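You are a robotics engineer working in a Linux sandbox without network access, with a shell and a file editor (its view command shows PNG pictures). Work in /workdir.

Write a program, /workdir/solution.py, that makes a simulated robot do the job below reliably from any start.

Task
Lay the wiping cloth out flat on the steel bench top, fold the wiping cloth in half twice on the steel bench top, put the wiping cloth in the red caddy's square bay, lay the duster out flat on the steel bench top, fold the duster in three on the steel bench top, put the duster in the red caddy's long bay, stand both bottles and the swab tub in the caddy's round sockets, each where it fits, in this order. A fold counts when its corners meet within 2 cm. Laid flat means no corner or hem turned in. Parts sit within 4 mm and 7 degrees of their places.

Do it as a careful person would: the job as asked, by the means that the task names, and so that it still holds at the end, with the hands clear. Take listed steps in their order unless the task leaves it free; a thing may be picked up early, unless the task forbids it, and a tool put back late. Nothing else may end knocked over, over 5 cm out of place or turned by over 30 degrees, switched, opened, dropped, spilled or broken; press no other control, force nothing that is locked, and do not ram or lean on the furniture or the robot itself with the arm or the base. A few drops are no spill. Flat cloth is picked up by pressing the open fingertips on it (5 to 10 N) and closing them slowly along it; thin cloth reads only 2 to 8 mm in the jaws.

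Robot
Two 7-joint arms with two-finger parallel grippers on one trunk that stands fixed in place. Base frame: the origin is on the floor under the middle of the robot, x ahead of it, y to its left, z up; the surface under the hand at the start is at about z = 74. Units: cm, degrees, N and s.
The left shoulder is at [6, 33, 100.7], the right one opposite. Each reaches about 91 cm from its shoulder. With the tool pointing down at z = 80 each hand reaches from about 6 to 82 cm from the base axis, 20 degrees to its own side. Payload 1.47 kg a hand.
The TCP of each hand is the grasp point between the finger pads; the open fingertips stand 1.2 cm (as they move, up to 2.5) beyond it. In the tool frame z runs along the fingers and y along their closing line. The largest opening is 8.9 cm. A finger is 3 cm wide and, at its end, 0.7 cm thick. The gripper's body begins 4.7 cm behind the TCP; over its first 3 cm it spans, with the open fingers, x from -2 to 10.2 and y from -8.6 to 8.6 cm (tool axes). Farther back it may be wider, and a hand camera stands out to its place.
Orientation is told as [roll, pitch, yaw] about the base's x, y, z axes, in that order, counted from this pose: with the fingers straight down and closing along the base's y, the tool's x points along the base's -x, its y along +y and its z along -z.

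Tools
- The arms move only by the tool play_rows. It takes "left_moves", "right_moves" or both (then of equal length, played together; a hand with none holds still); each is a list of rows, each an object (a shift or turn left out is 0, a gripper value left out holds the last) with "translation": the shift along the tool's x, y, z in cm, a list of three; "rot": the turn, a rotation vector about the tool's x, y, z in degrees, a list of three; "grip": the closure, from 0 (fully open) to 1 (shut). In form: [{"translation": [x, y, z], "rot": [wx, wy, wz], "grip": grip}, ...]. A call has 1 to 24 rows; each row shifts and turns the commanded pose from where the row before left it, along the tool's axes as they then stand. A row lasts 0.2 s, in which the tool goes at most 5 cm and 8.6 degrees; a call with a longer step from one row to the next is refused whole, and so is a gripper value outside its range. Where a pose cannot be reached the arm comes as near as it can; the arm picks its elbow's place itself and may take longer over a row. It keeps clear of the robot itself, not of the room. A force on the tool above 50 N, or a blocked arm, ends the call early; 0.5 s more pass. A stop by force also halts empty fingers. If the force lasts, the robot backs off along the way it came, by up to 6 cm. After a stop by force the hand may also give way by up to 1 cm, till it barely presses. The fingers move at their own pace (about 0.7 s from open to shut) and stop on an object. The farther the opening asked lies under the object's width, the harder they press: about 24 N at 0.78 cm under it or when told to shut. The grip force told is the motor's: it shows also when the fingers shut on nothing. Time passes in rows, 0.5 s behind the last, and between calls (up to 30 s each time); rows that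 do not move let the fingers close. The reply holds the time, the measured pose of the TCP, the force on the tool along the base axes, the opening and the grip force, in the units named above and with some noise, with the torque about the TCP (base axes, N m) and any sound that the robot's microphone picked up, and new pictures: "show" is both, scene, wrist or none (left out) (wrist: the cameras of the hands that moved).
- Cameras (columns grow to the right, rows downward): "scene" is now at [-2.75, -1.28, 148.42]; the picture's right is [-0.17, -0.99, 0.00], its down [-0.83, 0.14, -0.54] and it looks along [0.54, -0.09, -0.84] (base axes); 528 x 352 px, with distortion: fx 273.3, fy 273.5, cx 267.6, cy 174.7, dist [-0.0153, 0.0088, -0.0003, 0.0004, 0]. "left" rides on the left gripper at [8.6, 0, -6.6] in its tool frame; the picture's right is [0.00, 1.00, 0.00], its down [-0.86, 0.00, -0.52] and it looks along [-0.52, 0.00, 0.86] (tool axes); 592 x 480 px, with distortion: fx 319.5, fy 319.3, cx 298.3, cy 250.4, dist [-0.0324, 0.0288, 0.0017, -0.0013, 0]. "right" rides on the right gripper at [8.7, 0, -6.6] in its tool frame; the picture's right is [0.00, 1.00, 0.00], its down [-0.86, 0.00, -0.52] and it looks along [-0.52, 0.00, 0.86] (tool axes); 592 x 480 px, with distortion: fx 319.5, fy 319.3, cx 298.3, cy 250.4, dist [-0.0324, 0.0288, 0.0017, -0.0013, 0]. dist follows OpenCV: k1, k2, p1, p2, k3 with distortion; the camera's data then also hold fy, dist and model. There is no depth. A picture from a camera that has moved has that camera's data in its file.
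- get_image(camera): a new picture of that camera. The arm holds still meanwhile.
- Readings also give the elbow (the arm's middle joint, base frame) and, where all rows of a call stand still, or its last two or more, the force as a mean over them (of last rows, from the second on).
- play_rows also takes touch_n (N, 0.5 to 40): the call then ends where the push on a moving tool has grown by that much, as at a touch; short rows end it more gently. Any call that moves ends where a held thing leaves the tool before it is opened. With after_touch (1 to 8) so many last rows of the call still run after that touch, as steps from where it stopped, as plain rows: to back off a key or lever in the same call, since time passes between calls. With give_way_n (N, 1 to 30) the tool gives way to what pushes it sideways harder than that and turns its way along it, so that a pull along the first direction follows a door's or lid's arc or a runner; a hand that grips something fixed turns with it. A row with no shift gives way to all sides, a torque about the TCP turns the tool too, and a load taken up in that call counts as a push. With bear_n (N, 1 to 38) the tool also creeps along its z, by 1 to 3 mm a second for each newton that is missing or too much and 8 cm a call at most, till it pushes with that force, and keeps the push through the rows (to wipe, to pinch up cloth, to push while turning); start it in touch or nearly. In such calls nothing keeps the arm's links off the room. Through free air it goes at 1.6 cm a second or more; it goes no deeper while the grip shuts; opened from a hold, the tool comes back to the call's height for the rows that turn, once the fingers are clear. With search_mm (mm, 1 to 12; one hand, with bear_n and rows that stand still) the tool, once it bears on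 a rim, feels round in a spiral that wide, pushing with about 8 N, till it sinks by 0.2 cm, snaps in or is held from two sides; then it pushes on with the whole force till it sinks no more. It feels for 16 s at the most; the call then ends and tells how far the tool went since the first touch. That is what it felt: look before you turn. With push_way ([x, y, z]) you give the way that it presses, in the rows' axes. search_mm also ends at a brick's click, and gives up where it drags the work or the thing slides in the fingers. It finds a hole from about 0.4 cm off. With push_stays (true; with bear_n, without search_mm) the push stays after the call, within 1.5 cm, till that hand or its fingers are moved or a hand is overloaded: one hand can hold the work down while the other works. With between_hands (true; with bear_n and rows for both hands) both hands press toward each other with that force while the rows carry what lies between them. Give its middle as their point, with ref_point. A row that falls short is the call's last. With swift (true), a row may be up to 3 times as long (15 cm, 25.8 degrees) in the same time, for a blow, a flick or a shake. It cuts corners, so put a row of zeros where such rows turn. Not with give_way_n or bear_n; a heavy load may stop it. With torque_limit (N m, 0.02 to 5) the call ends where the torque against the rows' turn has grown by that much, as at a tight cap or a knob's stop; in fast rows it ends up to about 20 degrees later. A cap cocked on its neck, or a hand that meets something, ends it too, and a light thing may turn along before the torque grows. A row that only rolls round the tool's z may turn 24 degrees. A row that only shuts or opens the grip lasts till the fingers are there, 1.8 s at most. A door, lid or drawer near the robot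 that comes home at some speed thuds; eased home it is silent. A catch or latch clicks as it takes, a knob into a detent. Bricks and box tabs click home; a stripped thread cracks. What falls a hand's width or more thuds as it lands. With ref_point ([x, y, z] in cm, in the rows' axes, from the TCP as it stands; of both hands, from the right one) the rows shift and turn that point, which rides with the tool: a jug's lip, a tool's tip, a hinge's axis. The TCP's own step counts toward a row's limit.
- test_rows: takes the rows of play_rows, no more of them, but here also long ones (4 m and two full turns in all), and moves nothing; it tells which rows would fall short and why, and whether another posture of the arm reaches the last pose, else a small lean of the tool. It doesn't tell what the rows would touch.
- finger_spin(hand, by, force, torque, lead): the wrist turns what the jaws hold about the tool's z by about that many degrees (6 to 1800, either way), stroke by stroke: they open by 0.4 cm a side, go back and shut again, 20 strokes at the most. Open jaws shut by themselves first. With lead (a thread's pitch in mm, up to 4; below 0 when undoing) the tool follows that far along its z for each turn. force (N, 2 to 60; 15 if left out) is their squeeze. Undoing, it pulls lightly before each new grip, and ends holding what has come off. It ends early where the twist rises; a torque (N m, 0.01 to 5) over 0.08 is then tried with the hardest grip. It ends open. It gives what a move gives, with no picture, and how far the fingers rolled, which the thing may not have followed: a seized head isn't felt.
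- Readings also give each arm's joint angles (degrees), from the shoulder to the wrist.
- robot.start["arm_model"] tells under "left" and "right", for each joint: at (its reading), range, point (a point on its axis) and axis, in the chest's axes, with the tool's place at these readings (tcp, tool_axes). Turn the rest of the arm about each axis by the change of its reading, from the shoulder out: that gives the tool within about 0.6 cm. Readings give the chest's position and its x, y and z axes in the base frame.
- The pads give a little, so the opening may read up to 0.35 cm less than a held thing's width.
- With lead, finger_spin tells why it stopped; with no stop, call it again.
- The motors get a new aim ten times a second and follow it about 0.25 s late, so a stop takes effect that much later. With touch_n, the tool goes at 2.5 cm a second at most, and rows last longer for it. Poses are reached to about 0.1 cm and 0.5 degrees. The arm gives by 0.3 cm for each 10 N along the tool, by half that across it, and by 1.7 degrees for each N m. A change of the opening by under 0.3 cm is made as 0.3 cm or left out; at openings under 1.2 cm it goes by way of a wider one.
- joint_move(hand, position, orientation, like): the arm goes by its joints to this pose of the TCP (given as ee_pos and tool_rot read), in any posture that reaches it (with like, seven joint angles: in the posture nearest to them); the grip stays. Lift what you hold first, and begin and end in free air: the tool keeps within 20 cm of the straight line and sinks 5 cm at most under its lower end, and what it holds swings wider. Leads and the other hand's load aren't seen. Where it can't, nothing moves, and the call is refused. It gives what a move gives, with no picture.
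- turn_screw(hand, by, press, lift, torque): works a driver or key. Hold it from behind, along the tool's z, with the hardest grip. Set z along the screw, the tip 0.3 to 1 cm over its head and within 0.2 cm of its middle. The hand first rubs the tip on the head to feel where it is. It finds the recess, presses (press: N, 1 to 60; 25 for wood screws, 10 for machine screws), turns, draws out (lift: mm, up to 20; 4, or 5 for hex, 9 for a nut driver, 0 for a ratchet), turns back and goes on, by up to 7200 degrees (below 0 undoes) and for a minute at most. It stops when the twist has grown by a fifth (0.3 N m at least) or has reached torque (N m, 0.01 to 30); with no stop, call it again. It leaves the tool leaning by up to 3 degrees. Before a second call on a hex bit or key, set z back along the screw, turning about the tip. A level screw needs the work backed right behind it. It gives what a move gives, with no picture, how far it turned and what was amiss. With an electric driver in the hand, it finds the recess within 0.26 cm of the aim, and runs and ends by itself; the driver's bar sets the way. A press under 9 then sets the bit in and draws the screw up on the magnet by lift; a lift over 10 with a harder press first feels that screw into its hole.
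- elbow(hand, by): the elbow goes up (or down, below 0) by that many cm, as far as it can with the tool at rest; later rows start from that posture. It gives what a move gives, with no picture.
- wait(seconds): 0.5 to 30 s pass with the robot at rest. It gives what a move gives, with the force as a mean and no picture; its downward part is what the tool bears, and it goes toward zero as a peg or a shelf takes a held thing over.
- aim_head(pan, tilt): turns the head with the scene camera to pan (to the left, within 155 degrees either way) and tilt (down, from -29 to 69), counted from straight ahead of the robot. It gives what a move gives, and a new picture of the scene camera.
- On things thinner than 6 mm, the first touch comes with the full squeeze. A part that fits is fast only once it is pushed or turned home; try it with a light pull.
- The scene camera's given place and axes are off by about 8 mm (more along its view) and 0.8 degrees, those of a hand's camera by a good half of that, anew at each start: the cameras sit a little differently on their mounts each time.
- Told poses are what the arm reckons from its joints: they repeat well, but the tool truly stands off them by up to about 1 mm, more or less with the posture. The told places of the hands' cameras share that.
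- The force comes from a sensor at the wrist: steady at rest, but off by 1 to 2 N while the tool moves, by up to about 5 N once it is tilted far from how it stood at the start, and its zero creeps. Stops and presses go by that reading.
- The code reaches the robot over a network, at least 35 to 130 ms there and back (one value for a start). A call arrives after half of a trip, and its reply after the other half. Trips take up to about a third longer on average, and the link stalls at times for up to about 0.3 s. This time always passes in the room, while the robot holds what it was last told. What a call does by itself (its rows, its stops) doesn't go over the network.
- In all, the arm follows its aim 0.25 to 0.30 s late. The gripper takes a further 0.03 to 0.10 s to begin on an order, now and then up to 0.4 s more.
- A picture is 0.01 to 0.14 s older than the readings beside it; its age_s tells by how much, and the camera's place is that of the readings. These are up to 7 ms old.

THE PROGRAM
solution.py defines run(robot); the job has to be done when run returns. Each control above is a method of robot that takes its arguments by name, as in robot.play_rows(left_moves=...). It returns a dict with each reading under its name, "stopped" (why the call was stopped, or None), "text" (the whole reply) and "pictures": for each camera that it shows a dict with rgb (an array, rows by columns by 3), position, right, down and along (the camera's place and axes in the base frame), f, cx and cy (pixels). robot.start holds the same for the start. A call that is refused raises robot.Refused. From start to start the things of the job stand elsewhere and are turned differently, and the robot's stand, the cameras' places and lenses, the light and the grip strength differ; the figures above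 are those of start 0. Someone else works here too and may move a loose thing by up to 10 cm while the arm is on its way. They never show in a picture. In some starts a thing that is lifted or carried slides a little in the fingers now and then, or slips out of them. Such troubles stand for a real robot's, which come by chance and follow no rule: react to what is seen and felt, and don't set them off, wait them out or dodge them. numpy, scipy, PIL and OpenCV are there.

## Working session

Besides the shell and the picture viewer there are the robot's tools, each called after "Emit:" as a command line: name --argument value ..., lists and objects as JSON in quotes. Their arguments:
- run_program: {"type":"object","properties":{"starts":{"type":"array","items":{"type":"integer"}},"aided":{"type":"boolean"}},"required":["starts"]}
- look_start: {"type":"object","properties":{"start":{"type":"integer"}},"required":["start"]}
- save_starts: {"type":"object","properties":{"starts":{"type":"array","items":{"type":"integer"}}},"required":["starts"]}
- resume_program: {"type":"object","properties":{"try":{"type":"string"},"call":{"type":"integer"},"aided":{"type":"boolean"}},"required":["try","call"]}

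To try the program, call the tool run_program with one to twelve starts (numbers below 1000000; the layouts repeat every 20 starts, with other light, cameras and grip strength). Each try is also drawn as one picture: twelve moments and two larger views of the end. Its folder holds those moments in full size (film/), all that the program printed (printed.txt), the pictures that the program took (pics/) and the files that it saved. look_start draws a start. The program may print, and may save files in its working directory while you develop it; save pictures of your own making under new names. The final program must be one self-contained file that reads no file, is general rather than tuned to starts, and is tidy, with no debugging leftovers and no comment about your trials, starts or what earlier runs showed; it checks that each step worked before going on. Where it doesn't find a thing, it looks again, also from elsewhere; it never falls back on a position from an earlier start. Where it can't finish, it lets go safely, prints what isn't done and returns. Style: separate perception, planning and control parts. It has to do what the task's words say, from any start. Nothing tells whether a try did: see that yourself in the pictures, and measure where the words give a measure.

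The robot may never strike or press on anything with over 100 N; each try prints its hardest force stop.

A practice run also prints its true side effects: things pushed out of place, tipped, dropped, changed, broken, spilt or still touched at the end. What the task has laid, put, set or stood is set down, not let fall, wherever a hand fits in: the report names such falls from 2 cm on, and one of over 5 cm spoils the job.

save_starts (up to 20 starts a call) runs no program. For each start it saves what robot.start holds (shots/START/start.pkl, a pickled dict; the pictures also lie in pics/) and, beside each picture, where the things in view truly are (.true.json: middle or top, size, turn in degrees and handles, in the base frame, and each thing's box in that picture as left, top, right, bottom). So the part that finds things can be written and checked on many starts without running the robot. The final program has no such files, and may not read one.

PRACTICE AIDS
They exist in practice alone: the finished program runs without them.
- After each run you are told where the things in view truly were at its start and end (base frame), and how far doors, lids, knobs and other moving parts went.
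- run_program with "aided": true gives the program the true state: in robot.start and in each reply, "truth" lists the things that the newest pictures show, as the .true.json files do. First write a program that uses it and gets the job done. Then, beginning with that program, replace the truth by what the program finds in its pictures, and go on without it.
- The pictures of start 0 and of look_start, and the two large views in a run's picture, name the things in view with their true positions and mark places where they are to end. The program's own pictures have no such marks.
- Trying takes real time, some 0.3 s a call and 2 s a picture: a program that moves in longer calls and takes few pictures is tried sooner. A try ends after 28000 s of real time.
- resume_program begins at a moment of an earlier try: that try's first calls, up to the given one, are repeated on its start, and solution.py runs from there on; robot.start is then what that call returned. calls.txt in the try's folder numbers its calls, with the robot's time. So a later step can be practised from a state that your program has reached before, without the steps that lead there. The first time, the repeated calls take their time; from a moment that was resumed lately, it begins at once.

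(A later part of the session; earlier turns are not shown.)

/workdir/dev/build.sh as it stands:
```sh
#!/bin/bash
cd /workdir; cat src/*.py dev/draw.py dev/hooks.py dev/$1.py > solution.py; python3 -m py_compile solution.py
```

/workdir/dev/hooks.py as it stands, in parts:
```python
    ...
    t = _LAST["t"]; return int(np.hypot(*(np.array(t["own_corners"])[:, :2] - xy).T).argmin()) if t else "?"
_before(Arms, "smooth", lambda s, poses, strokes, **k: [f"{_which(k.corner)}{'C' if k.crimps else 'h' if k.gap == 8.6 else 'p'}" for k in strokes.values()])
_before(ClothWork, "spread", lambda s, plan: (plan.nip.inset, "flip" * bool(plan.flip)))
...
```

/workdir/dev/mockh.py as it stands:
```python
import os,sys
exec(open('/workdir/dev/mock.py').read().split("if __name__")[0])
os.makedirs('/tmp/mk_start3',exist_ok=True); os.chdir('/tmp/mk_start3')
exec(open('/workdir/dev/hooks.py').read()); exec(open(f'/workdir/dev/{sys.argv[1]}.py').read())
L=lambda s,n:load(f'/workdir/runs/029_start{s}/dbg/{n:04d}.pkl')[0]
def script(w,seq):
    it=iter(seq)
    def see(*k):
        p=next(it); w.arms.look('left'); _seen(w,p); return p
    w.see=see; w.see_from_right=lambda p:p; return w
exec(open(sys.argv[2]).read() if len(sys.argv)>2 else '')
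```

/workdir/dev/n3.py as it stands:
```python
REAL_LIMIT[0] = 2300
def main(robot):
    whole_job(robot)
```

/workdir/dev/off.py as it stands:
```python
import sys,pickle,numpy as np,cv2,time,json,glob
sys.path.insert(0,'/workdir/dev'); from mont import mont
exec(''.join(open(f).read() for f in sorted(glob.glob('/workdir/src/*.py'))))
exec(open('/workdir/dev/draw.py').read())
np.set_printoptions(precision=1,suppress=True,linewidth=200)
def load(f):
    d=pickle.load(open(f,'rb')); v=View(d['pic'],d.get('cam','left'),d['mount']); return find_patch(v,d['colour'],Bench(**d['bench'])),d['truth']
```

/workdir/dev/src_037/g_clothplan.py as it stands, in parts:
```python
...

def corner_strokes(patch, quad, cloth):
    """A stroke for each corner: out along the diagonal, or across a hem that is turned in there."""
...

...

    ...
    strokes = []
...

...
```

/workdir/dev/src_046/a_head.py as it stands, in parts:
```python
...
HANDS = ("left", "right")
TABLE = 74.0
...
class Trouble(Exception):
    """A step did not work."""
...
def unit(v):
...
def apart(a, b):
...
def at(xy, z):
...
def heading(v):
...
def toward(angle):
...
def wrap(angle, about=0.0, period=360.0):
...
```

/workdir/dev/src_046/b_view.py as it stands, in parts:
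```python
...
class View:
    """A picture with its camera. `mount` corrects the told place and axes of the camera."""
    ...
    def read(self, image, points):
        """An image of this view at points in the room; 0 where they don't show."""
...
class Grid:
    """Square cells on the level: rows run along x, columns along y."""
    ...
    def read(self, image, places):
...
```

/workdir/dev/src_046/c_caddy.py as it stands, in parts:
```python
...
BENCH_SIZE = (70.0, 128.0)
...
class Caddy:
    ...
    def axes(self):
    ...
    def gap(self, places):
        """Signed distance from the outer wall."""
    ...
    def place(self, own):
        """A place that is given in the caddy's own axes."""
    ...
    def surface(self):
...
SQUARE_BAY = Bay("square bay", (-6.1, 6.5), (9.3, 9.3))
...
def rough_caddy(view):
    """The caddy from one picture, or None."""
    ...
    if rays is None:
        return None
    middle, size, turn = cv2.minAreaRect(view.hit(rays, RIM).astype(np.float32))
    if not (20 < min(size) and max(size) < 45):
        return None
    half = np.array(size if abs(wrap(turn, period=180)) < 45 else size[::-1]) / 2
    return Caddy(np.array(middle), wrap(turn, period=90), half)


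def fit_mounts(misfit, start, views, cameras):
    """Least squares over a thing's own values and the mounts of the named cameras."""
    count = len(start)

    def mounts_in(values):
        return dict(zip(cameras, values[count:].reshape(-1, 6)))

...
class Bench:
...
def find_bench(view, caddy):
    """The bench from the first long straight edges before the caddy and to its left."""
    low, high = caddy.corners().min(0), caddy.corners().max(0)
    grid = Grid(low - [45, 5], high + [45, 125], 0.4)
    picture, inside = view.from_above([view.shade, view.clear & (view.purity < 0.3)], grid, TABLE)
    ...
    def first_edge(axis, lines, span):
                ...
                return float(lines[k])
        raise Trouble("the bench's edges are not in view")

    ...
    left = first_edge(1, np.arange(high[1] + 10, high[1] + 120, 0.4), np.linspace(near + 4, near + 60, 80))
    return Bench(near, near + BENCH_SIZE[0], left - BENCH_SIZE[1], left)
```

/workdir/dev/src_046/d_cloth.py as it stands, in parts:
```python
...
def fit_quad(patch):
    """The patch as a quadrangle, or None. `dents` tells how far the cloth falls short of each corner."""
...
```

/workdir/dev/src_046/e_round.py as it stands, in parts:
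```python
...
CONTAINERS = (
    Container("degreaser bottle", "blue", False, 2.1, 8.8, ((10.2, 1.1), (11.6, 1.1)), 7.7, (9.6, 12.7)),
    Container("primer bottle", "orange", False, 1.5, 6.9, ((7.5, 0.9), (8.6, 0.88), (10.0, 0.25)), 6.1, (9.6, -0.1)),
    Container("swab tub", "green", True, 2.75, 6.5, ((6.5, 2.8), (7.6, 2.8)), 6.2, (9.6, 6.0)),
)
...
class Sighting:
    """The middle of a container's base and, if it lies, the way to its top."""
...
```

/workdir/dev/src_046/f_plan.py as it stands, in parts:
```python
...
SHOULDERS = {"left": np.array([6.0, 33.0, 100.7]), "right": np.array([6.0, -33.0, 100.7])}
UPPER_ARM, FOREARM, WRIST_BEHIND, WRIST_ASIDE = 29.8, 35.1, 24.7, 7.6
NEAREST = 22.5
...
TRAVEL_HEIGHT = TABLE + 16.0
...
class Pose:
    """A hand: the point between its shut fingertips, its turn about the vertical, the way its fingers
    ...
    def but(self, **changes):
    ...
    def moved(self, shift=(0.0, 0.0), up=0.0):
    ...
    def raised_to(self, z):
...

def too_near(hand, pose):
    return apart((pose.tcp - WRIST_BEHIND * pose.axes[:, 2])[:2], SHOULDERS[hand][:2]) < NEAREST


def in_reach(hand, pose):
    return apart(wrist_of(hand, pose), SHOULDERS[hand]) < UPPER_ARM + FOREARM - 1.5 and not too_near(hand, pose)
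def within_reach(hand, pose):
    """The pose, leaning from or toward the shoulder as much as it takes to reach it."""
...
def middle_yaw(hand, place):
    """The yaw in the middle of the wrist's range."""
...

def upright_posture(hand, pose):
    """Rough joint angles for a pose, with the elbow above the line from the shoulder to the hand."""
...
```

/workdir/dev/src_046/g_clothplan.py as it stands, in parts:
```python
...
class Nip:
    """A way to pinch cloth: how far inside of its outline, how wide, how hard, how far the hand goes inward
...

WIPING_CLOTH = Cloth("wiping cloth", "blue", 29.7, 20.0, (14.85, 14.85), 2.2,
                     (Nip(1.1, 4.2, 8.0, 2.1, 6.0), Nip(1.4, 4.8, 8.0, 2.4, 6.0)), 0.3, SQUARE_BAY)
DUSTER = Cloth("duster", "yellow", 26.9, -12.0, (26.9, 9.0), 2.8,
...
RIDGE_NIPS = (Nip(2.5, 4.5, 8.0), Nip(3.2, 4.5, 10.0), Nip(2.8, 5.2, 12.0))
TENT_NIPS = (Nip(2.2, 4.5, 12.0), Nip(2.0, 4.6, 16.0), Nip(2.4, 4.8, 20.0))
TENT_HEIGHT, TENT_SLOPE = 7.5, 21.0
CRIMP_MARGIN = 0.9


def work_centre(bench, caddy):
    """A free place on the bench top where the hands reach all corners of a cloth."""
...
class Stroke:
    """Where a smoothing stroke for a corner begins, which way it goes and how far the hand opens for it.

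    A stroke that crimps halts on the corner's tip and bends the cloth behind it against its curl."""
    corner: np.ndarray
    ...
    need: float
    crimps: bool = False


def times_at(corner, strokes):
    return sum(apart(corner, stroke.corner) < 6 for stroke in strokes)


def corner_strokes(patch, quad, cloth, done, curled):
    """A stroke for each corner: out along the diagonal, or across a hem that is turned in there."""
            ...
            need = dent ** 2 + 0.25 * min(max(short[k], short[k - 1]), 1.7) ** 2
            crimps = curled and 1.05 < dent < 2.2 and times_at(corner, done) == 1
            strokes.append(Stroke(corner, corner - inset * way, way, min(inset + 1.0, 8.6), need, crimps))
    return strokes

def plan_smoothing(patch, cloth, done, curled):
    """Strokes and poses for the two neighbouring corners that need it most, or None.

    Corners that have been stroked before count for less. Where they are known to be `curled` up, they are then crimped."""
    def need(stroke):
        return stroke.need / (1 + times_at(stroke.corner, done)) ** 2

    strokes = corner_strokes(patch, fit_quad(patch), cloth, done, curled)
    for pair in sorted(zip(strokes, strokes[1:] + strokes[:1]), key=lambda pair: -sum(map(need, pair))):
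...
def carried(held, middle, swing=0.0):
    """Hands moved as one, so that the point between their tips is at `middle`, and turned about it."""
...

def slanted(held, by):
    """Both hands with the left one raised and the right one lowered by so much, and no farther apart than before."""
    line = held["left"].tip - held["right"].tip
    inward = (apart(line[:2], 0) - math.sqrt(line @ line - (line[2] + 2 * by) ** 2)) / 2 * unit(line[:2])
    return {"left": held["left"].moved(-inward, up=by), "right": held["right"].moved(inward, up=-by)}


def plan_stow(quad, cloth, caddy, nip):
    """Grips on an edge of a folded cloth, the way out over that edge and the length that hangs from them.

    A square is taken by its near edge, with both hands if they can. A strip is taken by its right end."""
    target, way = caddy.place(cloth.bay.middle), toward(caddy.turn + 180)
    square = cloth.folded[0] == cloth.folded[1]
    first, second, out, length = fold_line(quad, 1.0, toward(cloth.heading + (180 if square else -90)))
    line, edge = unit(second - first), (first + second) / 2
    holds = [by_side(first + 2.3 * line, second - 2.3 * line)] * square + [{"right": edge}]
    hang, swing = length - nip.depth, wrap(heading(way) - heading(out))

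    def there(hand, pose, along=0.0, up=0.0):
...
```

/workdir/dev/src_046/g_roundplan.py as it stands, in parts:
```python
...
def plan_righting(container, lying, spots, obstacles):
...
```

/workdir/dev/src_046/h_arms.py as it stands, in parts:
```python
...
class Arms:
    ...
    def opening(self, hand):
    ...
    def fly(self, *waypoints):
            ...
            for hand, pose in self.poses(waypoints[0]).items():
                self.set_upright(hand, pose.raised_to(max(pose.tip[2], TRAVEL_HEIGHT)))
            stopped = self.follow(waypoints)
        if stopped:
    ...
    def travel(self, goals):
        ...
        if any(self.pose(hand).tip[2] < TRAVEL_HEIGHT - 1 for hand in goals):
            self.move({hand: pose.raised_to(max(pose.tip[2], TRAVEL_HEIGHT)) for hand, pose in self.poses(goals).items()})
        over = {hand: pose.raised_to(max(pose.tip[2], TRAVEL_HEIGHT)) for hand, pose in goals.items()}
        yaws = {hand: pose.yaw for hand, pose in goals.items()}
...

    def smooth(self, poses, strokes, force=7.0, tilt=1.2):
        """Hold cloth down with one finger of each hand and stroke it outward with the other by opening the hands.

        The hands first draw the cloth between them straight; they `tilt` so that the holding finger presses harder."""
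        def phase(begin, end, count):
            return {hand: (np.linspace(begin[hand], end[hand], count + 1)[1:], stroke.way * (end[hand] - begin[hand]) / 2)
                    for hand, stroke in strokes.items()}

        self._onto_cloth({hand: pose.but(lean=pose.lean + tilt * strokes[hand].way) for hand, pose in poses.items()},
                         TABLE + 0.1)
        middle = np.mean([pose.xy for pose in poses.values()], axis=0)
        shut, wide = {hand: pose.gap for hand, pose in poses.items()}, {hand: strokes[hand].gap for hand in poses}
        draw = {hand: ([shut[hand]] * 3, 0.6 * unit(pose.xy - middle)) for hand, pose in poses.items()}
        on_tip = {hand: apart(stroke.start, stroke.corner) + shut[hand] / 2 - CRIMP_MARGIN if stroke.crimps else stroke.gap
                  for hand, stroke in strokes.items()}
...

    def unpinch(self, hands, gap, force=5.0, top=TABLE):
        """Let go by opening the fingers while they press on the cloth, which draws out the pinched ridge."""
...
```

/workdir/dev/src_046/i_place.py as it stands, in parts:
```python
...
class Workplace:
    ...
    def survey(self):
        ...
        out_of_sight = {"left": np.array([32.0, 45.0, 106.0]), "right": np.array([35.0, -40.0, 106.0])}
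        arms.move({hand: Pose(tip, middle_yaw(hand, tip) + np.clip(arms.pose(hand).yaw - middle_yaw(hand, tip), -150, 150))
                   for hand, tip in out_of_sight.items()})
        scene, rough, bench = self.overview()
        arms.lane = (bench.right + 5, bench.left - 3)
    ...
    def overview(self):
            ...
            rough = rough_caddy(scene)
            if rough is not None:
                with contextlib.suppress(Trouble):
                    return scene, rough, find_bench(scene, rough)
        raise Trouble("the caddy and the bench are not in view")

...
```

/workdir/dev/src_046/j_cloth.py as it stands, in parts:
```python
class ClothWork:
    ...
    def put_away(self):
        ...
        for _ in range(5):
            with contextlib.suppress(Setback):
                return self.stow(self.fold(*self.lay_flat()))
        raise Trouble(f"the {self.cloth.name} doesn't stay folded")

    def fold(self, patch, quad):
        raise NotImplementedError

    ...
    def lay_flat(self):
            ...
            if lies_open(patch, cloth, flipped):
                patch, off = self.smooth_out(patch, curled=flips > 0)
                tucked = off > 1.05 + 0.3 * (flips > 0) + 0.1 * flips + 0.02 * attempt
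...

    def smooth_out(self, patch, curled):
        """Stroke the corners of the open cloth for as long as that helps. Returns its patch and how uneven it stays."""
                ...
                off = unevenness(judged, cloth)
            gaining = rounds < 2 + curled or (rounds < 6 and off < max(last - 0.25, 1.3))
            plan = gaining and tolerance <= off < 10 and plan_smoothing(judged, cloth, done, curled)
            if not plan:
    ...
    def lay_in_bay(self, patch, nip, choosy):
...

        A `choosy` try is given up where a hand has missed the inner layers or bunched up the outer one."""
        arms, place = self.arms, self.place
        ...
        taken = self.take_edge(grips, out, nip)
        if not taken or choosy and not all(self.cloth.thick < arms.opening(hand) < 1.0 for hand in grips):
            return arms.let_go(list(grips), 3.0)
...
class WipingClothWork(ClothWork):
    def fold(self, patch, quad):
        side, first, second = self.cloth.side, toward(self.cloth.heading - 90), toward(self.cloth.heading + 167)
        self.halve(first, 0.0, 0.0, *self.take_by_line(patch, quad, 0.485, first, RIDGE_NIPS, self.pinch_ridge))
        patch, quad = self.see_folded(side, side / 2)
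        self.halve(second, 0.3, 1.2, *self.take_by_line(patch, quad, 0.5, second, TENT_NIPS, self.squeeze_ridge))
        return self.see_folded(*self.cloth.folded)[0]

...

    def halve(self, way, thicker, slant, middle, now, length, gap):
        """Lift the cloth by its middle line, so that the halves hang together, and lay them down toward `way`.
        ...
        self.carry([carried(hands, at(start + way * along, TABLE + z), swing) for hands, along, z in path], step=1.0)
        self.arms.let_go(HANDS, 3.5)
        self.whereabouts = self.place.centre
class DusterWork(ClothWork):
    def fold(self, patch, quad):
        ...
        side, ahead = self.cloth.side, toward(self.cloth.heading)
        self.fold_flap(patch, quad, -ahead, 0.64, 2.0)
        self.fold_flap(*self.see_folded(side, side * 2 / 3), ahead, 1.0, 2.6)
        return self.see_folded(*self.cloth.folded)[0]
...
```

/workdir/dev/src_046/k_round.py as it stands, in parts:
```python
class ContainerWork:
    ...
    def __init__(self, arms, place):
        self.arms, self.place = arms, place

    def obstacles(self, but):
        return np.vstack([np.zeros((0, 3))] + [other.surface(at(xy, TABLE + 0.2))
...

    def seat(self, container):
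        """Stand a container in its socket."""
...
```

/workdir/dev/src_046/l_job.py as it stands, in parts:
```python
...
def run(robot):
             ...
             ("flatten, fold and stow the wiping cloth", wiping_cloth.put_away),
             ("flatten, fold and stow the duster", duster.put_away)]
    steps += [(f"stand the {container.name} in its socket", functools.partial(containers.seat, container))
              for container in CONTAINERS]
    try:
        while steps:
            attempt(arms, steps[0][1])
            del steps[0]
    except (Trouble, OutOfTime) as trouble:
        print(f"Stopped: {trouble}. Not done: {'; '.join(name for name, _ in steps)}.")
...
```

```bash
cd /workdir; tail -22 runs/046_start128/log.txt | cut -c1-420; cat src/e_round.py | sed -n '1,60p'; cat dev/t_lying.py | head -30
```

```text
[380] t=778 r=1622    ! stopped in row 6 (right hand): the held thing left the tool; the commanded pose is now the measured one
[380] t=778 r=1622    follow: stopped in row 6 (right hand): the held thing left the tool; goal {'right': (array([ 50.1, -35.5,  84.2]), 90)} | r tip [ 74.3 -31.5  80.8] yaw 159 F [-0.1  0.6  1.8] w 1.88
[382] t=781 r=1624 RAISE Setback the primer bottle slipped
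[384] t=783 r=1627   find pri [ 68.6 -30.1] expected None true ([73.9, -30.8, 75.5], 90)
[386] t=785 r=1629   find pri [ 68.7 -32.7] expected None true ([73.9, -30.8, 75.5], 90)
[386] t=785 r=1629 searched pri Sighting(foot=array([ 79. , -30.9]), way=array([-1.,  0.])) {'name': 'primer bottle', 'centre': [73.9, -30.8, 75.5], 'size': [3.0, 3.0, 10.0], 'yaw': 90.0, 'tilt': 90, 'foot_top_z': [73.6, 77.4]}
[386] t=785 r=1629 > stand_up pri
[387] t=785 r=1630 RAISE Trouble there is no way to stand the primer bottle up
[387] t=785 r=1630 > empty_hands
[390] t=788 r=1633   find pri [ 68.6 -30.1] expected None true ([73.9, -30.8, 75.5], 90)
[392] t=790 r=1635   find pri None expected None true ([73.9, -30.8, 75.5], 90)
[392] t=790 r=1635 searched pri Sighting(foot=array([ 79. , -30.9]), way=array([-1.,  0.])) {'name': 'primer bottle', 'centre': [73.9, -30.8, 75.5], 'size': [3.0, 3.0, 10.0], 'yaw': 90.0, 'tilt': 90, 'foot_top_z': [73.6, 77.4]}
[392] t=790 r=1635 > stand_up pri
[393] t=790 r=1636 RAISE Trouble there is no way to stand the primer bottle up
[393] t=790 r=1636 > empty_hands
[396] t=793 r=1639   find pri [ 68.7 -30.1] expected None true ([73.9, -30.8, 75.5], 90)
[398] t=794 r=1641   find pri [ 68.7 -32.8] expected None true ([73.9, -30.8, 75.5], 90)
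[398] t=794 r=1641 searched pri Sighting(foot=array([ 79., -31.]), way=array([-1.,  0.])) {'name': 'primer bottle', 'centre': [73.9, -30.8, 75.5], 'size': [3.0, 3.0, 10.0], 'yaw': 90.0, 'tilt': 90, 'foot_top_z': [73.6, 77.4]}
[398] t=794 r=1641 > stand_up pri
[399] t=794 r=1642 RAISE Trouble there is no way to stand the primer bottle up
[399] t=794 r=1642 > empty_hands
[401] t=798 r=1644 END


@dataclass(frozen=True)
class Container:
    """A bottle or tub. `top` outlines its cap or lid by heights and radii; the cap has the colour, or the
    body under a lid. `socket` is the middle of its socket in the caddy's axes."""
    name: str
    colour: str
    lidded: bool
    radius: float
    shoulder: float
    top: tuple
    grip_height: float
    socket: tuple

    @property
    def height(self):
        return self.top[-1][0]

    @property
    def body(self):
        return tuple((z, self.radius) for z in np.linspace(0, self.shoulder, 6))

    @property
    def paint(self):
        return self.body if self.lidded else self.top

    def surface(self, foot):
        return rings(foot, self.body + self.top, step=30)


CONTAINERS = (
    Container("degreaser bottle", "blue", False, 2.1, 8.8, ((10.2, 1.1), (11.6, 1.1)), 7.7, (9.6, 12.7)),
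    Container("primer bottle", "orange", False, 1.5, 6.9, ((7.5, 0.9), (8.6, 0.88), (10.0, 0.25)), 6.1, (9.6, -0.1)),
    Container("swab tub", "green", True, 2.75, 6.5, ((6.5, 2.8), (7.6, 2.8)), 6.2, (9.6, 6.0)),
)
SOCKET_RIM = 0.4


@dataclass
class Sighting:
    """The middle of a container's base and, if it lies, the way to its top."""
    foot: np.ndarray
    way: np.ndarray = None

    def agrees(self, other):
        if self.way is None or other.way is None:
            return self.way is other.way and apart(self.foot, other.foot) < 0.8
        return apart(self.foot, other.foot) < 1.0 and self.way @ other.way > 0.99


def rings(foot, profile, way=None, step=10):
    """Points on circles about an axis that stands upright or lies along `way`."""
    angles = np.radians(np.arange(0, 360, step))
    axes = np.eye(3) if way is None else np.array([at(across(way), 0), [0, 0, 1], at(way, 0)])
    return foot + np.vstack([np.column_stack([r * np.cos(angles), r * np.sin(angles), np.full(len(angles), z)])
                             for z, r in profile]) @ axes


def silhouette(view, foot, profile, way=None):
exec(open('dev/off.py').read())
np.set_printoptions(precision=2)
C={c.name:c for c in CONTAINERS}
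import collections
stat=collections.Counter(); t0=time.time(); n=0
for f in sorted(glob.glob('runs/02[89]_start*/dbg/c*.pk')):
    d=pickle.load(open(f,'rb'))
    if d['mount'] is None or not d['truth']: continue
    if 'start26' in f and 75<int(f[-7:-3])<128: continue
    v=View(d['pic'],d['cam'],d['mount']); c=C[d['name']]; b=Bench(**d['bench']); t=d['truth']
    s=find_standing(v,c,b,d.get('near')); l=find_lying(v,c,b); n+=1
    e=None if s is None else apart(s.foot,t['centre'][:2])
    if t['tilt']>45: print(f[5:],c.name[:3],'LYING true',t['centre'],'stand',e,'lying',l and (l.foot+l.way*c.height/2,round(heading(l.way))))
    else:
        stat['ok' if e is not None and e<.6 else 'none' if e is None else 'bad']+=1; stat['falselying']+=l is not None
        if e is None or e>.6: print(f[5:],c.name[:3],e)
print(stat,(time.time()-t0)/n)
```

```bash
cd /workdir; cat > /tmp/r1.py <<'EOF'
exec(open('/workdir/dev/off.py').read())
d=pickle.load(open('runs/046_start128/dbg/survey.sv','rb')); print(d['containers'],d['caddy'],d['bench'])
caddy=Caddy(**d['caddy']); bench=Bench(**d['bench']); centre=work_centre(bench,caddy); print(centre)
deg,pri,tub=CONTAINERS
spots=[centre+[dx,dy] for dy in (-10,-2,6) for dx in (4,-4,12)]
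for name,where in (('both',{deg:caddy.place(deg.socket),tub:d['containers']['swab tub']}),('seated',{deg:caddy.place(deg.socket),tub:caddy.place(tub.socket)}),('none',{})):
    obst=np.vstack([caddy.surface()]+[c.surface(at(xy,TABLE+.2)) for c,xy in where.items()])
    try: g,e=plan_righting(pri,Sighting(np.array([79,-30.9]),np.array([-1.,0])),spots,obst); print(name,g,e)
    except Trouble as t: print(name,t)
    ok=0;bad=[]
    for x in (62,68,74,80,86):
      for y in (-45,-35,-25,-15):
        for a in range(0,360,30):
            w=toward(a); f=np.array([x,y])-5*w
            if any(apart([x,y],xy)<8 for xy in where.values()) or caddy.gap(np.array([x,y]))[0]<6: continue
            try: plan_righting(pri,Sighting(f,w),spots[:3],obst); ok+=1
            except Trouble: bad.append((x,y,a))
    print(ok,len(bad),bad[:60])
EOF
python3 /tmp/r1.py; grep -E "transfer|slipped|stand_up|left the tool|SEATED" runs/046_start107/log.txt | tail -12 | cut -c1-220
```

```text
{'degreaser bottle': array([ 66. , -45.6]), 'primer bottle': array([ 81.5, -29.9]), 'swab tub': array([ 72.6, -22.3])} {'middle': array([ 40.5, -34.5]), 'turn': -0.05575910046356581, 'half': array([15.8, 16.2])} {'near': np.float64(20.457754556678267), 'far': np.float64(90.45775455667827), 'right': np.float64(-63.29388464082179), 'left': np.float64(64.70611535917821)}
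[44.   6.7]
both there is no way to stand the primer bottle up
128 28 [(62, -15, 0), (62, -15, 30), (62, -15, 180), (62, -15, 210), (68, -15, 0), (68, -15, 30), (68, -15, 60), (68, -15, 180), (68, -15, 210), (68, -15, 240), (80, -15, 120), (80, -15, 150), (80, -15, 300), (80, -15, 330), (86, -25, 30), (86, -25, 60), (86, -25, 90), (86, -25, 120), (86, -25, 210), (86, -25, 240), (86, -25, 270), (86, -25, 300), (86, -15, 90), (86, -15, 120), (86, -15, 180), (86, -15, 270), (86, -15, 300), (86, -15, 330)]
seated Pose(tip=array([ 75.7, -30.9,  75.4]), yaw=180.0, lean=array([50., -0.]), gap=5.4) Pose(tip=array([48.9, -4.6, 77.3]), yaw=305.22784971874034, lean=array([ 23.1, -32.7]), gap=None)
204 0 []
none Pose(tip=array([ 75.7, -30.9,  75.4]), yaw=180.0, lean=array([50., -0.]), gap=5.4) Pose(tip=array([48.9, -4.6, 77.3]), yaw=305.22784971874034, lean=array([ 23.1, -32.7]), gap=None)
204 0 []
[422] t=858 r=1786    ! stopped in row 3 (right hand): the held thing left the tool; the commanded pose is now the measured one
[422] t=858 r=1786    follow: stopped in row 3 (right hand): the held thing left the tool; goal {'left': (array([48.8, 18.4, 79.2]), 273), 'right': (array([44.7, -5. , 79.2]), 245)} | l tip [48.8 18.4 78.1] yaw 273 F [-0
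[470] t=954 r=1929 > transfer deg
[484] t=975 r=1948 SEATED deg
[487] t=979 r=1952 > transfer pri
[494] t=991 r=1962    ! stopped in row 8 (right hand): the held thing left the tool; the commanded pose is now the measured one
[494] t=991 r=1962    follow: stopped in row 8 (right hand): the held thing left the tool; goal {'right': (array([ 50.1, -34.5,  84. ]), 90)} | r tip [ 56.6 -40.7  84. ] yaw 124 F [1.  0.2 0. ] w 1.76
[496] t=994 r=1964 RAISE Setback the primer bottle slipped
[503] t=1002 r=1971 > transfer pri
[517] t=1023 r=1988 SEATED pri
[520] t=1027 r=1992 > transfer swa
[534] t=1050 r=2012 SEATED swa
```

```bash
cd /workdir; python3 - <<'EOF'
def edit(f, *pairs):
    p='src/'+f; s=open(p).read()
    for a,b in pairs:
        assert s.count(a)==1,(f,a,s.count(a))
        s=s.replace(a,b)
    open(p,'w').write(s)
def between(f,a,b):
    s=open('src/'+f).read(); i=s.index(a); return s[i:s.index(b,i)]

# bench edges
edit('c_caddy.py',
 ('"""The bench from the first long straight edges before the caddy and to its left."""','"""The bench from the first long straight edges before the caddy and beside it. An arm may hide some of them."""'),
 ('grid = Grid(low - [45, 5], high + [45, 125], 0.4)','grid = Grid(low - [45, 45], high + [45, 125], 0.4)'),
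 (between('c_caddy.py','        raise Trouble("the bench\'s edges are not in view")','    return Bench(near, near'),
'''        return None

    before = np.arange(low[0] + 12, low[0] - 40, -0.4)
    near = first_edge(0, before, high[1] + np.linspace(2, 50, 80)) or first_edge(0, before, high[1] + np.linspace(2, 20, 80))
    if near is None:
        return None
    along = near + np.linspace(4, 60, 80)
    left = first_edge(1, np.arange(high[1] + 10, high[1] + 120, 0.4), along)
    if left is None:
        right = first_edge(1, np.arange(low[1] - 4, low[1] - 42, -0.4), along)
        if right is None:
            return None
        left = right + BENCH_SIZE[1]
'''))
edit('i_place.py',
 ('''            if rough is not None:
                with contextlib.suppress(Trouble):
                    return scene, rough, find_bench(scene, rough)
''','''            bench = rough and find_bench(scene, rough)
            if bench:
                return scene, rough, bench
'''))

edit('f_plan.py',
 ('''def too_near(hand, pose):
    return apart((pose.tcp - WRIST_BEHIND * pose.axes[:, 2])[:2], SHOULDERS[hand][:2]) < NEAREST
''','''def too_near(hand, pose):
    """Whether the arm is cramped. It takes more room where the fingers point away from the shoulder."""
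    out = (pose.tcp - WRIST_BEHIND * pose.axes[:, 2] - SHOULDERS[hand])[:2]
    return apart(out, 0) < NEAREST + 0.35 * max(pose.lean @ unit(out) - 10, 0)
'''))

edit('h_arms.py',
 ('''                self.set_upright(hand, pose.raised_to(max(pose.tip[2], TRAVEL_HEIGHT)))
''','''                self.set_upright(hand, at_ease(hand, at(pose.xy, max(pose.tip[2], TRAVEL_HEIGHT)), pose.yaw))
'''),
 ('''            self.move({hand: pose.raised_to(max(pose.tip[2], TRAVEL_HEIGHT)) for hand, pose in self.poses(goals).items()})
''','''            self.fly({hand: pose.raised_to(max(pose.tip[2], TRAVEL_HEIGHT)) for hand, pose in self.poses(goals).items()})
'''),
 (between('h_arms.py','    def smooth(self, poses','    def unpinch(self'),
'''    def smooth(self, poses, strokes, force=7.0, tilt=1.2):
        """Hold cloth down with one finger of each hand and stroke it outward with the other by opening the hands.

        The hands first draw the cloth between them straight; they `tilt` so that the holding finger presses harder."""
        self._onto_cloth({hand: pose.but(lean=pose.lean + tilt * strokes[hand].way) for hand, pose in poses.items()},
                         TABLE + 0.1)
        middle = np.mean([pose.xy for pose in poses.values()], axis=0)
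        draw = {hand: ([pose.gap] * 3, 0.6 * unit(pose.xy - middle)) for hand, pose in poses.items()}
        spread = {hand: (np.linspace(poses[hand].gap, stroke.gap, 9)[1:], stroke.way * (stroke.gap - poses[hand].gap) / 2)
                  for hand, stroke in strokes.items()}
        self._bear(force, draw, spread)
        self.rise(poses, 6.0)

'''))
edit('f_plan.py',
 ('''def upright_posture(''','''def at_ease(hand, tip, yaw):
    """A hand that points down, or nearly so, with its wrist well within its range."""
    middle = middle_yaw(hand, tip)
    return within_reach(hand, Pose(tip, float(np.clip(yaw, middle - 150, middle + 150))))


def upright_posture('''))
edit('i_place.py',
 ('''        arms.move({hand: Pose(tip, middle_yaw(hand, tip) + np.clip(arms.pose(hand).yaw - middle_yaw(hand, tip), -150, 150))
                   for hand, tip in out_of_sight.items()})
''','''        arms.fly({hand: at_ease(hand, tip, arms.pose(hand).yaw) for hand, tip in out_of_sight.items()})
'''))

edit('g_clothplan.py',
 ('''(14.85, 14.85), 2.2,
                     (Nip(1.1, 4.2, 8.0, 2.1, 6.0), Nip(1.4, 4.8, 8.0, 2.4, 6.0)), 0.3, SQUARE_BAY)''',
  '''(14.85, 14.85), 2.05,
                     (Nip(1.0, 4.0, 8.0, 2.0, 6.0), Nip(1.4, 4.8, 8.0, 2.4, 6.0)), 0.255, SQUARE_BAY)'''),
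 ('CRIMP_MARGIN = 0.9\n','''FIRST_HALVING, SECOND_HALVING = Halving(0.485, 0.0, 6.0, 1.2, 6.5, 0.0), Halving(0.492, 0.6, 11.5, 3.5, 9.0, 0.3)
'''),
 ('''@dataclass(frozen=True)
class Cloth:''','''@dataclass(frozen=True)
class Halving:
    """How a cloth is lifted at a `share` of its length and laid down in half. The left hand is lower by `slant`.
    Over a first shallow `run` the hands `dip` until all corners trail; they end `drag` farther on and `thicker` higher."""
    share: float
    slant: float
    run: float
    dip: float
    drag: float
    thicker: float


@dataclass(frozen=True)
class Cloth:'''),
 ('''    """Where a smoothing stroke for a corner begins, which way it goes and how far the hand opens for it.

    A stroke that crimps halts on the corner's tip and bends the cloth behind it against its curl."""''',
  '''    """Where a smoothing stroke for a corner begins, which way it goes, how far the hand opens and how much it is needed."""'''),
 ('    crimps: bool = False\n',''),
 ('''def times_at(corner, strokes):
    return sum(apart(corner, stroke.corner) < 6 for stroke in strokes)


''',''),
 ('def corner_strokes(patch, quad, cloth, done, curled):','def corner_strokes(patch, quad, cloth):'),
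 ('            crimps = curled and 1.05 < dent < 2.2 and times_at(corner, done) == 1\n',''),
 ('need, crimps))','need))'),
 ('def plan_smoothing(patch, cloth, done, curled):','def plan_smoothing(patch, cloth, done):'),
 (' Where they are known to be `curled` up, they are then crimped."""','"""'),
 ('(1 + times_at(stroke.corner, done)) ** 2','(1 + sum(apart(stroke.corner, other.corner) < 6 for other in done)) ** 2'),
 ('corner_strokes(patch, fit_quad(patch), cloth, done, curled)','corner_strokes(patch, fit_quad(patch), cloth)'),
 (between('g_clothplan.py','def slanted(','def plan_stow('),
'''def slanted(held, by):
    """Both hands with the left one lowered and the right one raised by so much, and as far apart as before."""
    line = held["left"].tip - held["right"].tip
    inward = (apart(line[:2], 0) - math.sqrt(line @ line - (line[2] - 2 * by) ** 2)) / 2 * unit(line[:2])
    return {"left": held["left"].moved(-inward, up=-by), "right": held["right"].moved(inward, up=by)}


def halving_path(held, swing, end, way, hang, halving):
    """Poses that lay down a cloth that hangs in halves, with its fold at `end`. They first let it stop swinging."""
    level, slanting = {hand: pose.raised_to(TABLE) for hand, pose in held.items()}, slanted(held, halving.slant)
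    length = hang + halving.drag
    path = [(slanting, 0.0, hang + 2.8)] * 7 + [
        (slanting, 0.5, hang + 1.4 - 0.8 * halving.slant), (slanting, halving.run, hang - halving.dip),
        (level, length - 2.0, 1.5 + halving.thicker), (level, length, 0.8 + halving.thicker)]
    return [carried(hands, at(end + way * (along - length), TABLE + z), swing) for hands, along, z in path]


'''))

edit('j_cloth.py',
 ('self.smooth_out(patch, curled=flips > 0)','self.smooth_out(patch, 2 + (flips > 0))'),
 ('def smooth_out(self, patch, curled):','def smooth_out(self, patch, least_rounds):'),
 ('rounds < 2 + curled or','rounds < least_rounds or'),
 ('plan_smoothing(judged, cloth, done, curled)','plan_smoothing(judged, cloth, done)'),
 ('''        A `choosy` try is given up where a hand has missed the inner layers or bunched up the outer one."""''',
  '''        A `choosy` try is given up where the hand at the loose layers has missed the inner ones or bunched up the outer one."""'''),
 ('''        if not taken or choosy and not all(self.cloth.thick < arms.opening(hand) < 1.0 for hand in grips):''',
  '''        if not taken or choosy and not self.cloth.thick < arms.opening(next(iter(grips))) < 0.9:'''),
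 ('''        self.halve(first, 0.0, 0.0, *self.take_by_line(patch, quad, 0.485, first, RIDGE_NIPS, self.pinch_ridge))
''','''        self.halve(patch, quad, first, FIRST_HALVING, RIDGE_NIPS, self.pinch_ridge)
'''),
 ('''        patch, quad = self.see_folded(side, side / 2)
        self.halve(second, 0.3, 1.2, *self.take_by_line(patch, quad, 0.5, second, TENT_NIPS, self.squeeze_ridge))
''','''        self.halve(*self.see_folded(side, side / 2), second, SECOND_HALVING, TENT_NIPS, self.squeeze_ridge)
'''),
 (between('j_cloth.py','    def halve(','        self.arms.let_go(HANDS, 3.5)'),
'''    def halve(self, patch, quad, way, halving, nips, take):
        """Lift the cloth by its middle line, so that the halves hang together, and lay them down toward `way`."""
        middle, now, length, gap = self.take_by_line(patch, quad, halving.share, way, nips, take)
        swing = wrap(heading(way) - heading(now))
        swing, way = (swing, way) if abs(swing) > 8 else (0.0, now)
        held, hang = self.arms.poses(), (length - gap) / 2
        path = halving_path(held, swing, self.place.centre + way * length / 4, way, hang, halving)
        self.carry([carried(held, at(middle, TABLE + hang + 2.8))], step=1.6)
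        self.carry(path[:1], step=1.5, turn=3)
        self.carry(path[1:], step=1.0)
'''),
 ('-ahead, 0.64, 2.0)','-ahead, 0.61, 2.0)'),
 ('ahead, 1.0, 2.6)','ahead, 1.03, 2.6)'),
 ('self.see_folded(side, side * 2 / 3)','self.see_folded(side, side * 0.68)'),
)

edit('k_round.py',
 ('''        self.arms, self.place = arms, place
''','''        self.arms, self.place = arms, place
        self.unseated = list(CONTAINERS)
'''),
 ('''    def seat(self, container):''','''    def seat_all(self):
        """Stand the containers in their sockets. One that gives trouble waits until the others are out of its way."""
        for container in list(self.unseated):
            try:
                self.seat(container)
                self.unseated.remove(container)
            except Trouble as trouble:
                print(f"Put off: {trouble}.")
                self.arms.empty_hands()
        if self.unseated:
            raise Trouble("still out of a socket: " + ", ".join(container.name for container in self.unseated))

    def seat(self, container):'''))
edit('l_job.py',
 ('''duster.put_away)]
    steps += [(f"stand the {container.name} in its socket", functools.partial(containers.seat, container))
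              for container in CONTAINERS]
''','''duster.put_away),
             ("stand the bottles and the tub in their sockets", containers.seat_all)]
'''),
 ('''        except Trouble:
            if not left:
                raise
''','''        except Trouble as trouble:
            if not left:
                raise
            print(f"Trying again: {trouble}.")
'''),
 ('''            del steps[0]
''','''            print(f"Done after {arms.readings['time']:.0f} s: {steps.pop(0)[0]}.")
'''))
edit('j_cloth.py',
 ('''            with contextlib.suppress(Setback):
                return self.stow(self.fold(*self.lay_flat()))
''','''            try:
                return self.stow(self.fold(*self.lay_flat()))
            except Setback as setback:
                print(f"Beginning anew after {self.arms.readings['time']:.0f} s: {setback}.")
'''))
EOF
cat src/a_head.py; grep -n "functools" src/*.py; cat dev/mock.py | head -80
```

```text
"""Flatten, fold and stow two cloths, then stand two bottles and a tub in the caddy.

Perception turns pictures into outlines and places, planning picks grips and paths,
control moves the arms, and the job strings them together. Units: cm, degrees, N, s.
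"""
import contextlib
import functools
import itertools
import math
import re
from dataclasses import dataclass, field, replace

import cv2
import numpy as np
from scipy.ndimage import map_coordinates
from scipy.optimize import least_squares, minimize
from scipy.spatial.transform import Rotation

HANDS = ("left", "right")
TABLE = 74.0
RIM = TABLE + 3.0
CADDY_FLOOR = TABLE + 0.4
CADDY_FOOT = TABLE + 0.75


class Trouble(Exception):
    """A step did not work."""


class Setback(Trouble):
    """A step went wrong in a way that doing it again makes good; the hands are empty."""


class OutOfTime(Exception):
    """The job has to be given up."""


def unit(v):
    return np.asarray(v, float) / max(np.linalg.norm(v), 1e-9)


def apart(a, b):
    return float(np.linalg.norm(np.asarray(a, float) - b))


def at(xy, z):
    return np.array([xy[0], xy[1], z], float)


def heading(v):
    return math.degrees(math.atan2(v[1], v[0]))


def toward(angle):
    return np.array([math.cos(math.radians(angle)), math.sin(math.radians(angle))])


def across(v):
    return np.array([-v[1], v[0]], float)


def wrap(angle, about=0.0, period=360.0):
    return (angle - about + period / 2) % period - period / 2 + about

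src/a_head.py:7:import functools
"""Kinematic mock: catches Python errors in control paths."""
exec(open('/workdir/dev/off.py').read())
class Robot:
    class Refused(Exception): pass
    def __init__(s):
        s.p={'left':np.array([45,10.5,101.]),'right':np.array([28.6,-50,108.])}; s.R={h:Rotation.from_euler('z',180,degrees=True).as_matrix()@np.diag([-1.,1,-1]) for h in HANDS}; s.w={h:8.9 for h in HANDS}; s.t=0; s.min=0.4; s.floor=74.2; s.start=s.rep(); s.n=0
    def rep(s,stopped=None):
        d=dict(time=s.t,stopped=stopped,text='',pictures={c:PIC for c in ('left','right','scene')})
        for h in HANDS:
            d[h+'_ee_pos']=s.p[h].tolist(); d[h+'_tool_rot']=Rotation.from_matrix(s.R[h]@np.diag([-1.,1,-1])).as_euler('xyz',degrees=True).tolist()
            d[h+'_grip_width']=s.w[h]; d[h+'_wrist_force']=[0,0,0]; d[h+'_finger_force']=0; d[h+'_joint angles']=[0]*7; d[h+'_elbow']=(SHOULDERS[h]+[0,0,30]).tolist()
        return d
    def play_rows(s,left_moves=None,right_moves=None,**o):
        json.dumps([left_moves,right_moves,o])
        if left_moves and right_moves: assert len(left_moves)==len(right_moves)
        for h,m in (('left',left_moves),('right',right_moves)):
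            if m: assert 1<=len(m)<=24,len(m)
            for r in m or []:
                tr,ro=np.array(r.get('translation',[0,0,0.])),np.array(r.get('rot',[0,0,0.])); assert np.linalg.norm(tr)<=5 and np.linalg.norm(ro)<=8.6,(tr,ro)
                s.p[h]=s.p[h]+s.R[h]@tr; s.R[h]=s.R[h]@Rotation.from_rotvec(ro,degrees=True).as_matrix()
                if 'grip' in r: s.w[h]=max(8.9*(1-r['grip']),s.min)
        s.t+=.5+.2*len(left_moves or right_moves); return s.rep()
    def joint_move(s,hand,position,orientation,like):
        json.dumps([position,orientation,like]); s.p[hand]=np.array(position); s.R[hand]=Rotation.from_euler('xyz',orientation,degrees=True).as_matrix()@np.diag([-1.,1,-1]); s.t+=2; return s.rep()
    def get_image(s,camera): return s.rep()
PIC=pickle.load(open('/workdir/runs/029_start26/dbg/c0056.pk','rb'))['pic']
def fake(middle,l,w,turn):
    p=FLAT; c=middle+np.array([[1,1],[-1,1],[-1,-1],[1,-1]])*[l/2,w/2]@np.array([toward(turn),toward(turn+90)])
    ins=np.zeros(p.inside.shape,np.uint8); cv2.fillConvexPoly(ins,np.round((c-p.grid.low)/p.grid.cell)[:,::-1].astype(np.int32),1)
    return replace(p,outline=resampled(c),area=l*w,middle=np.array(middle,float),inside=cv2.distanceTransform(ins,cv2.DIST_L2,3)*p.grid.cell)
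FLAT,_=load('/workdir/runs/029_start32/dbg/0204.pkl'); d=pickle.load(open('/workdir/runs/029_start32/dbg/0204.pkl','rb'))
lies_as_seen=lambda *a:True
caddy_has_moved=lambda *a:False
shows_cloth=lambda *a:False
def setup():
    r=Robot(); a=Arms(r); pl=Workplace(a); pl.bench=b=Bench(**d['bench']); pl.caddy=Caddy(np.array([(b.near+b.far)/2-15.5,(b.left+b.right)/2-34.5]),0.,np.array([15.8,16.2])); pl.centre=work_centre(b,pl.caddy); pl.look_at_caddy=lambda:None
    return r,a,pl
if __name__=='__main__':
    r,a,pl=setup(); c=pl.centre; print(c,pl.caddy.middle)
    L=lambda s,n:load(f'/workdir/runs/029_start{s}/dbg/{n:04d}.pkl')[0]
    def script(w,seq):
        it=iter(seq); w.see=lambda *k:next(it); w.see_from_right=lambda p:p; return w
    w=script(WipingClothWork(a,pl,WIPING_CLOTH),[fake(pl.caddy.place((-6,12)),20,14,0),fake(c,29.7,29.7,20),fake(c,29.7,14.9,20),fake(c,14.9,14.9,20),fake(pl.caddy.place((-3,6.5)),14.9,14.9,0),fake(pl.caddy.place(SQUARE_BAY.middle),14.9,14.9,0)]); w.put_away(); print('blue',r.t)
    w=script(DusterWork(a,pl,DUSTER),[L(32,98),L(32,124),L(21,146),L(21,146),L(32,145),L(26,269),L(26,269),L(26,269)]+[L(32,124)]*5+[fake(c,26.9,26.9,-8)]*30); pq=w.lay_flat(); print('flat',r.t)
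    script(w,[fake(c,18,26.9,-8),fake(c,9,26.9,-8),fake(pl.caddy.place(LONG_BAY.middle),26.9,9,0)]); w.stow(w.fold(*pq)); print('duster',r.t)
    script(w,[L(32,98),fake(c+[0,45],12,12,0)]).move_aside()
    w.put_down(HANDS); a.empty_hands()
    cw=ContainerWork(a,pl); pl.containers={k:pl.caddy.middle+[28,16*i-10] for i,k in enumerate(CONTAINERS)}; pl.containers[CONTAINERS[2]]=c+[15,-10]
    find_standing=lambda v,k,b,near=None:Sighting(np.array(near[:2]) if near is not None else pl.caddy.middle+[28,0])
    cw.holds=lambda k:True; find_socket=lambda v,k,near,w:near
    cw.clear_the_way(); print(pl.containers.values())
    for k in CONTAINERS: cw.seat(k)
    print('seated',r.t)
    import collections; st=collections.Counter()
    for k in CONTAINERS:
      for dx,dy in ((26,0),(35,-8),(26,20),(44,5),(10,28)):
        for ang in range(0,360,30):
            ly=Sighting(pl.caddy.middle+[dx,dy]-5*toward(ang),toward(ang))
            try:
                g,e=plan_righting(k,ly,pl.free_spots(),np.vstack([cw.obstacles(k),pl.caddy.surface()])); kind='slant' if abs(apart(g.lean,0)-SLANT)<.01 else 'turn'
                if kind=='turn':
                    way=toward(ang+e.yaw-g.yaw); g2,_=plan_righting(k,Sighting(e.tcp[:2]-way*.85*k.grip_height,way),pl.free_spots(),np.vstack([cw.obstacles(k),pl.caddy.surface()])); kind+='+slant' if abs(apart(g2.lean,0)-SLANT)<.01 else '+turn'
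            except Trouble: kind='none'
            st[(dx,dy,kind)]+=1
    print(sorted(st.items())); cw.stand_up(k,ly); print(cw.set_down(k,holding(k,at(c,70),180,0)))
```

```bash
cd /workdir; sed -i '/^import functools$/d' src/a_head.py; sed -i "s/'C' if k.crimps else //" dev/hooks.py; sed -i 's/for k in CONTAINERS: cw.seat(k)/cw.seat_all()/' dev/mock.py; python3 dev/mock.py 2>&1 | tail -12 | cut -c1-600; cat > /tmp/b1.py <<'EOF'
exec(open('/workdir/dev/off.py').read())
import glob,json,re
from PIL import Image
def pic(f):
    d=json.load(open(f[:-4]+'.json')); d['rgb']=np.array(Image.open(f).convert('RGB')); return d
for f in sorted(glob.glob('runs/046_start122/pics/00*_scene.png'))[:6]+sorted(glob.glob('runs/04[46]_start*/pics/002_scene.png')):
    v=View(pic(f),'scene'); r=rough_caddy(v); b=r and find_bench(v,r)
    print(f[5:17],f[-13:-10], b and np.array([b.near-r.middle[0],b.left-r.middle[1]]),end=' | ')
EOF
python3 /tmp/b1.py; cat src/*.py > /tmp/sol.py; python3 - <<'EOF'
import ast,re,collections
s=open('/tmp/sol.py').read(); t=ast.parse(s); names=set()
for n in ast.walk(t):
    if isinstance(n,(ast.FunctionDef,ast.ClassDef)): names.add(n.name)
    if isinstance(n,ast.Name) and isinstance(n.ctx,ast.Store): names.add(n.id)
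    if isinstance(n,ast.arg): names.add(n.arg)
    if isinstance(n,ast.alias): names.add((n.asname or n.name))
c=collections.Counter(re.findall(r'\w+',s)); print([n for n in names if c[n]<2])
for f in ast.walk(t):
    if isinstance(f,ast.FunctionDef):
        loads={n.id for n in ast.walk(f) if isinstance(n,ast.Name) and isinstance(n.ctx,ast.Load)}
        st={n.id for n in ast.walk(f) if isinstance(n,ast.Name) and isinstance(n.ctx,ast.Store)}|{a.arg for a in f.args.args}
        un=st-loads-{'_','self'}
        if un: print(f.name,un)
print(len(s.splitlines()),max(map(len,s.splitlines())))
EOF
```

```text
[47.7  3. ] [ 45.2 -41.1]
blue 132.00000000000003
flat 481.80000000000047
duster 575.8000000000006
dict_values([array([ 73.2, -51.1]), array([ 73.2, -35.1]), array([ 71.2, -24.6])])
seated 693.900000000001
[((10, 28, 'slant'), 18), ((10, 28, 'turn+slant'), 6), ((10, 28, 'turn+turn'), 12), ((26, 0, 'slant'), 7), ((26, 0, 'turn+slant'), 6), ((26, 0, 'turn+turn'), 23), ((26, 20, 'slant'), 12), ((26, 20, 'turn+slant'), 6), ((26, 20, 'turn+turn'), 18), ((35, -8, 'slant'), 12), ((35, -8, 'turn+slant'), 6), ((35, -8, 'turn+turn'), 18), ((44, 5, 'none'), 8), ((44, 5, 'slant'), 9), ((44, 5, 'turn+slant'), 5), ((44, 5, 'turn+turn'), 14)]
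True
046_start122 000 [-20.8  93.7] | 046_start122 002 [-22.4  93.3] | 046_start122 003 [-24.9  93.1] | 046_start122 004 [-24.9  92.8] | 046_start122 005 [-24.8  93.2] | 046_start122 006 [-22.4  93.6] | 044_start102 002 [-20.5  94.7] | 044_start88/ 002 [-19.7  97.7] | 044_start89/ 002 [-19.3  96.9] | 044_start90/ 002 [-20.2  98.7] | 044_start91/ 002 [-20.6 102.3] | 044_start92/ 002 [-21.2  98.7] | 044_start93/ 002 [-23.5  98. ] | 044_start94/ 002 [-19.7  97.3] | 044_start95/ 002 [-20.3  99.2] | 044_start96/ 002 [-19.9  98.4] | 044_start97/ 002 [-21.2  99.4] | 044_start98/ 002 [-20.8 102.1] | 046_start103 002 [-20.5  99.8] | 046_start104 002 [-20.1  99. ] | 046_start105 002 [-20.4  99.6] | 046_start106 002 [-20.6  97.7] | 046_start107 002 [-19.5  98.6] | 046_start119 002 [-20.1  99. ] | 046_start120 002 [-21.  101.7] | 046_start121 002 [-20.2 100.2] | 046_start122 002 [-22.4  93.3] | 046_start128 002 [-20.1  99.2] | 046_start130 002 [-19.9  98.4] | 046_start133 002 [-20.7  98.7] | []
there {'hand'}
fold {'quad', 'patch'}
take_edge {'out', 'nip', 'grips'}
2389 135
```

```bash
cd /workdir; cp -r src dev/src_049; sed -i 's/REAL_LIMIT\[0\] = 2300/REAL_LIMIT[0] = 2400/' dev/n3.py; bash dev/build.sh n3; cat /tmp/t1.py | head -20; python3 dev/mockh.py n3 /tmp/t1.py 2>&1 | tail -5 | cut -c1-300
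```

```text
r,a,pl=setup(); _A[0]=a; c=pl.centre
w=script(DusterWork(a,pl,DUSTER),[L(32,98),L(32,124),L(21,146),L(21,146),L(32,145),L(26,269),L(26,269),L(26,269)]+[L(32,124)]*5+[fake(c,26.9,26.9,-8)]*30); pq=w.lay_flat()
script(w,[fake(c,18,26.9,-8),fake(c,9,26.9,-8),fake(pl.caddy.place(LONG_BAY.middle),26.9,9,0)]); w.stow(w.fold(*pq))
w=script(WipingClothWork(a,pl,WIPING_CLOTH),[fake(c,29.7,29.7,20),fake(c,29.7,14.9,20),fake(c,14.9,14.9,20),fake(pl.caddy.place(SQUARE_BAY.middle),14.9,14.9,0)]); w.put_away()
print(open('log.txt').read()[-900:])
[297] t=530 r=3    ! 
[298] t=530 r=4 SEE blue area 0.25 open None top None sides [14.9 14.9 14.9 14.9] dents [0.1 0.  0.  0. ] wav 0.0 skew 0.0 
[298] t=530 r=4 JUDGE 0.06
[298] t=530 r=4 IN BAY [-1.8 -1.8]
```

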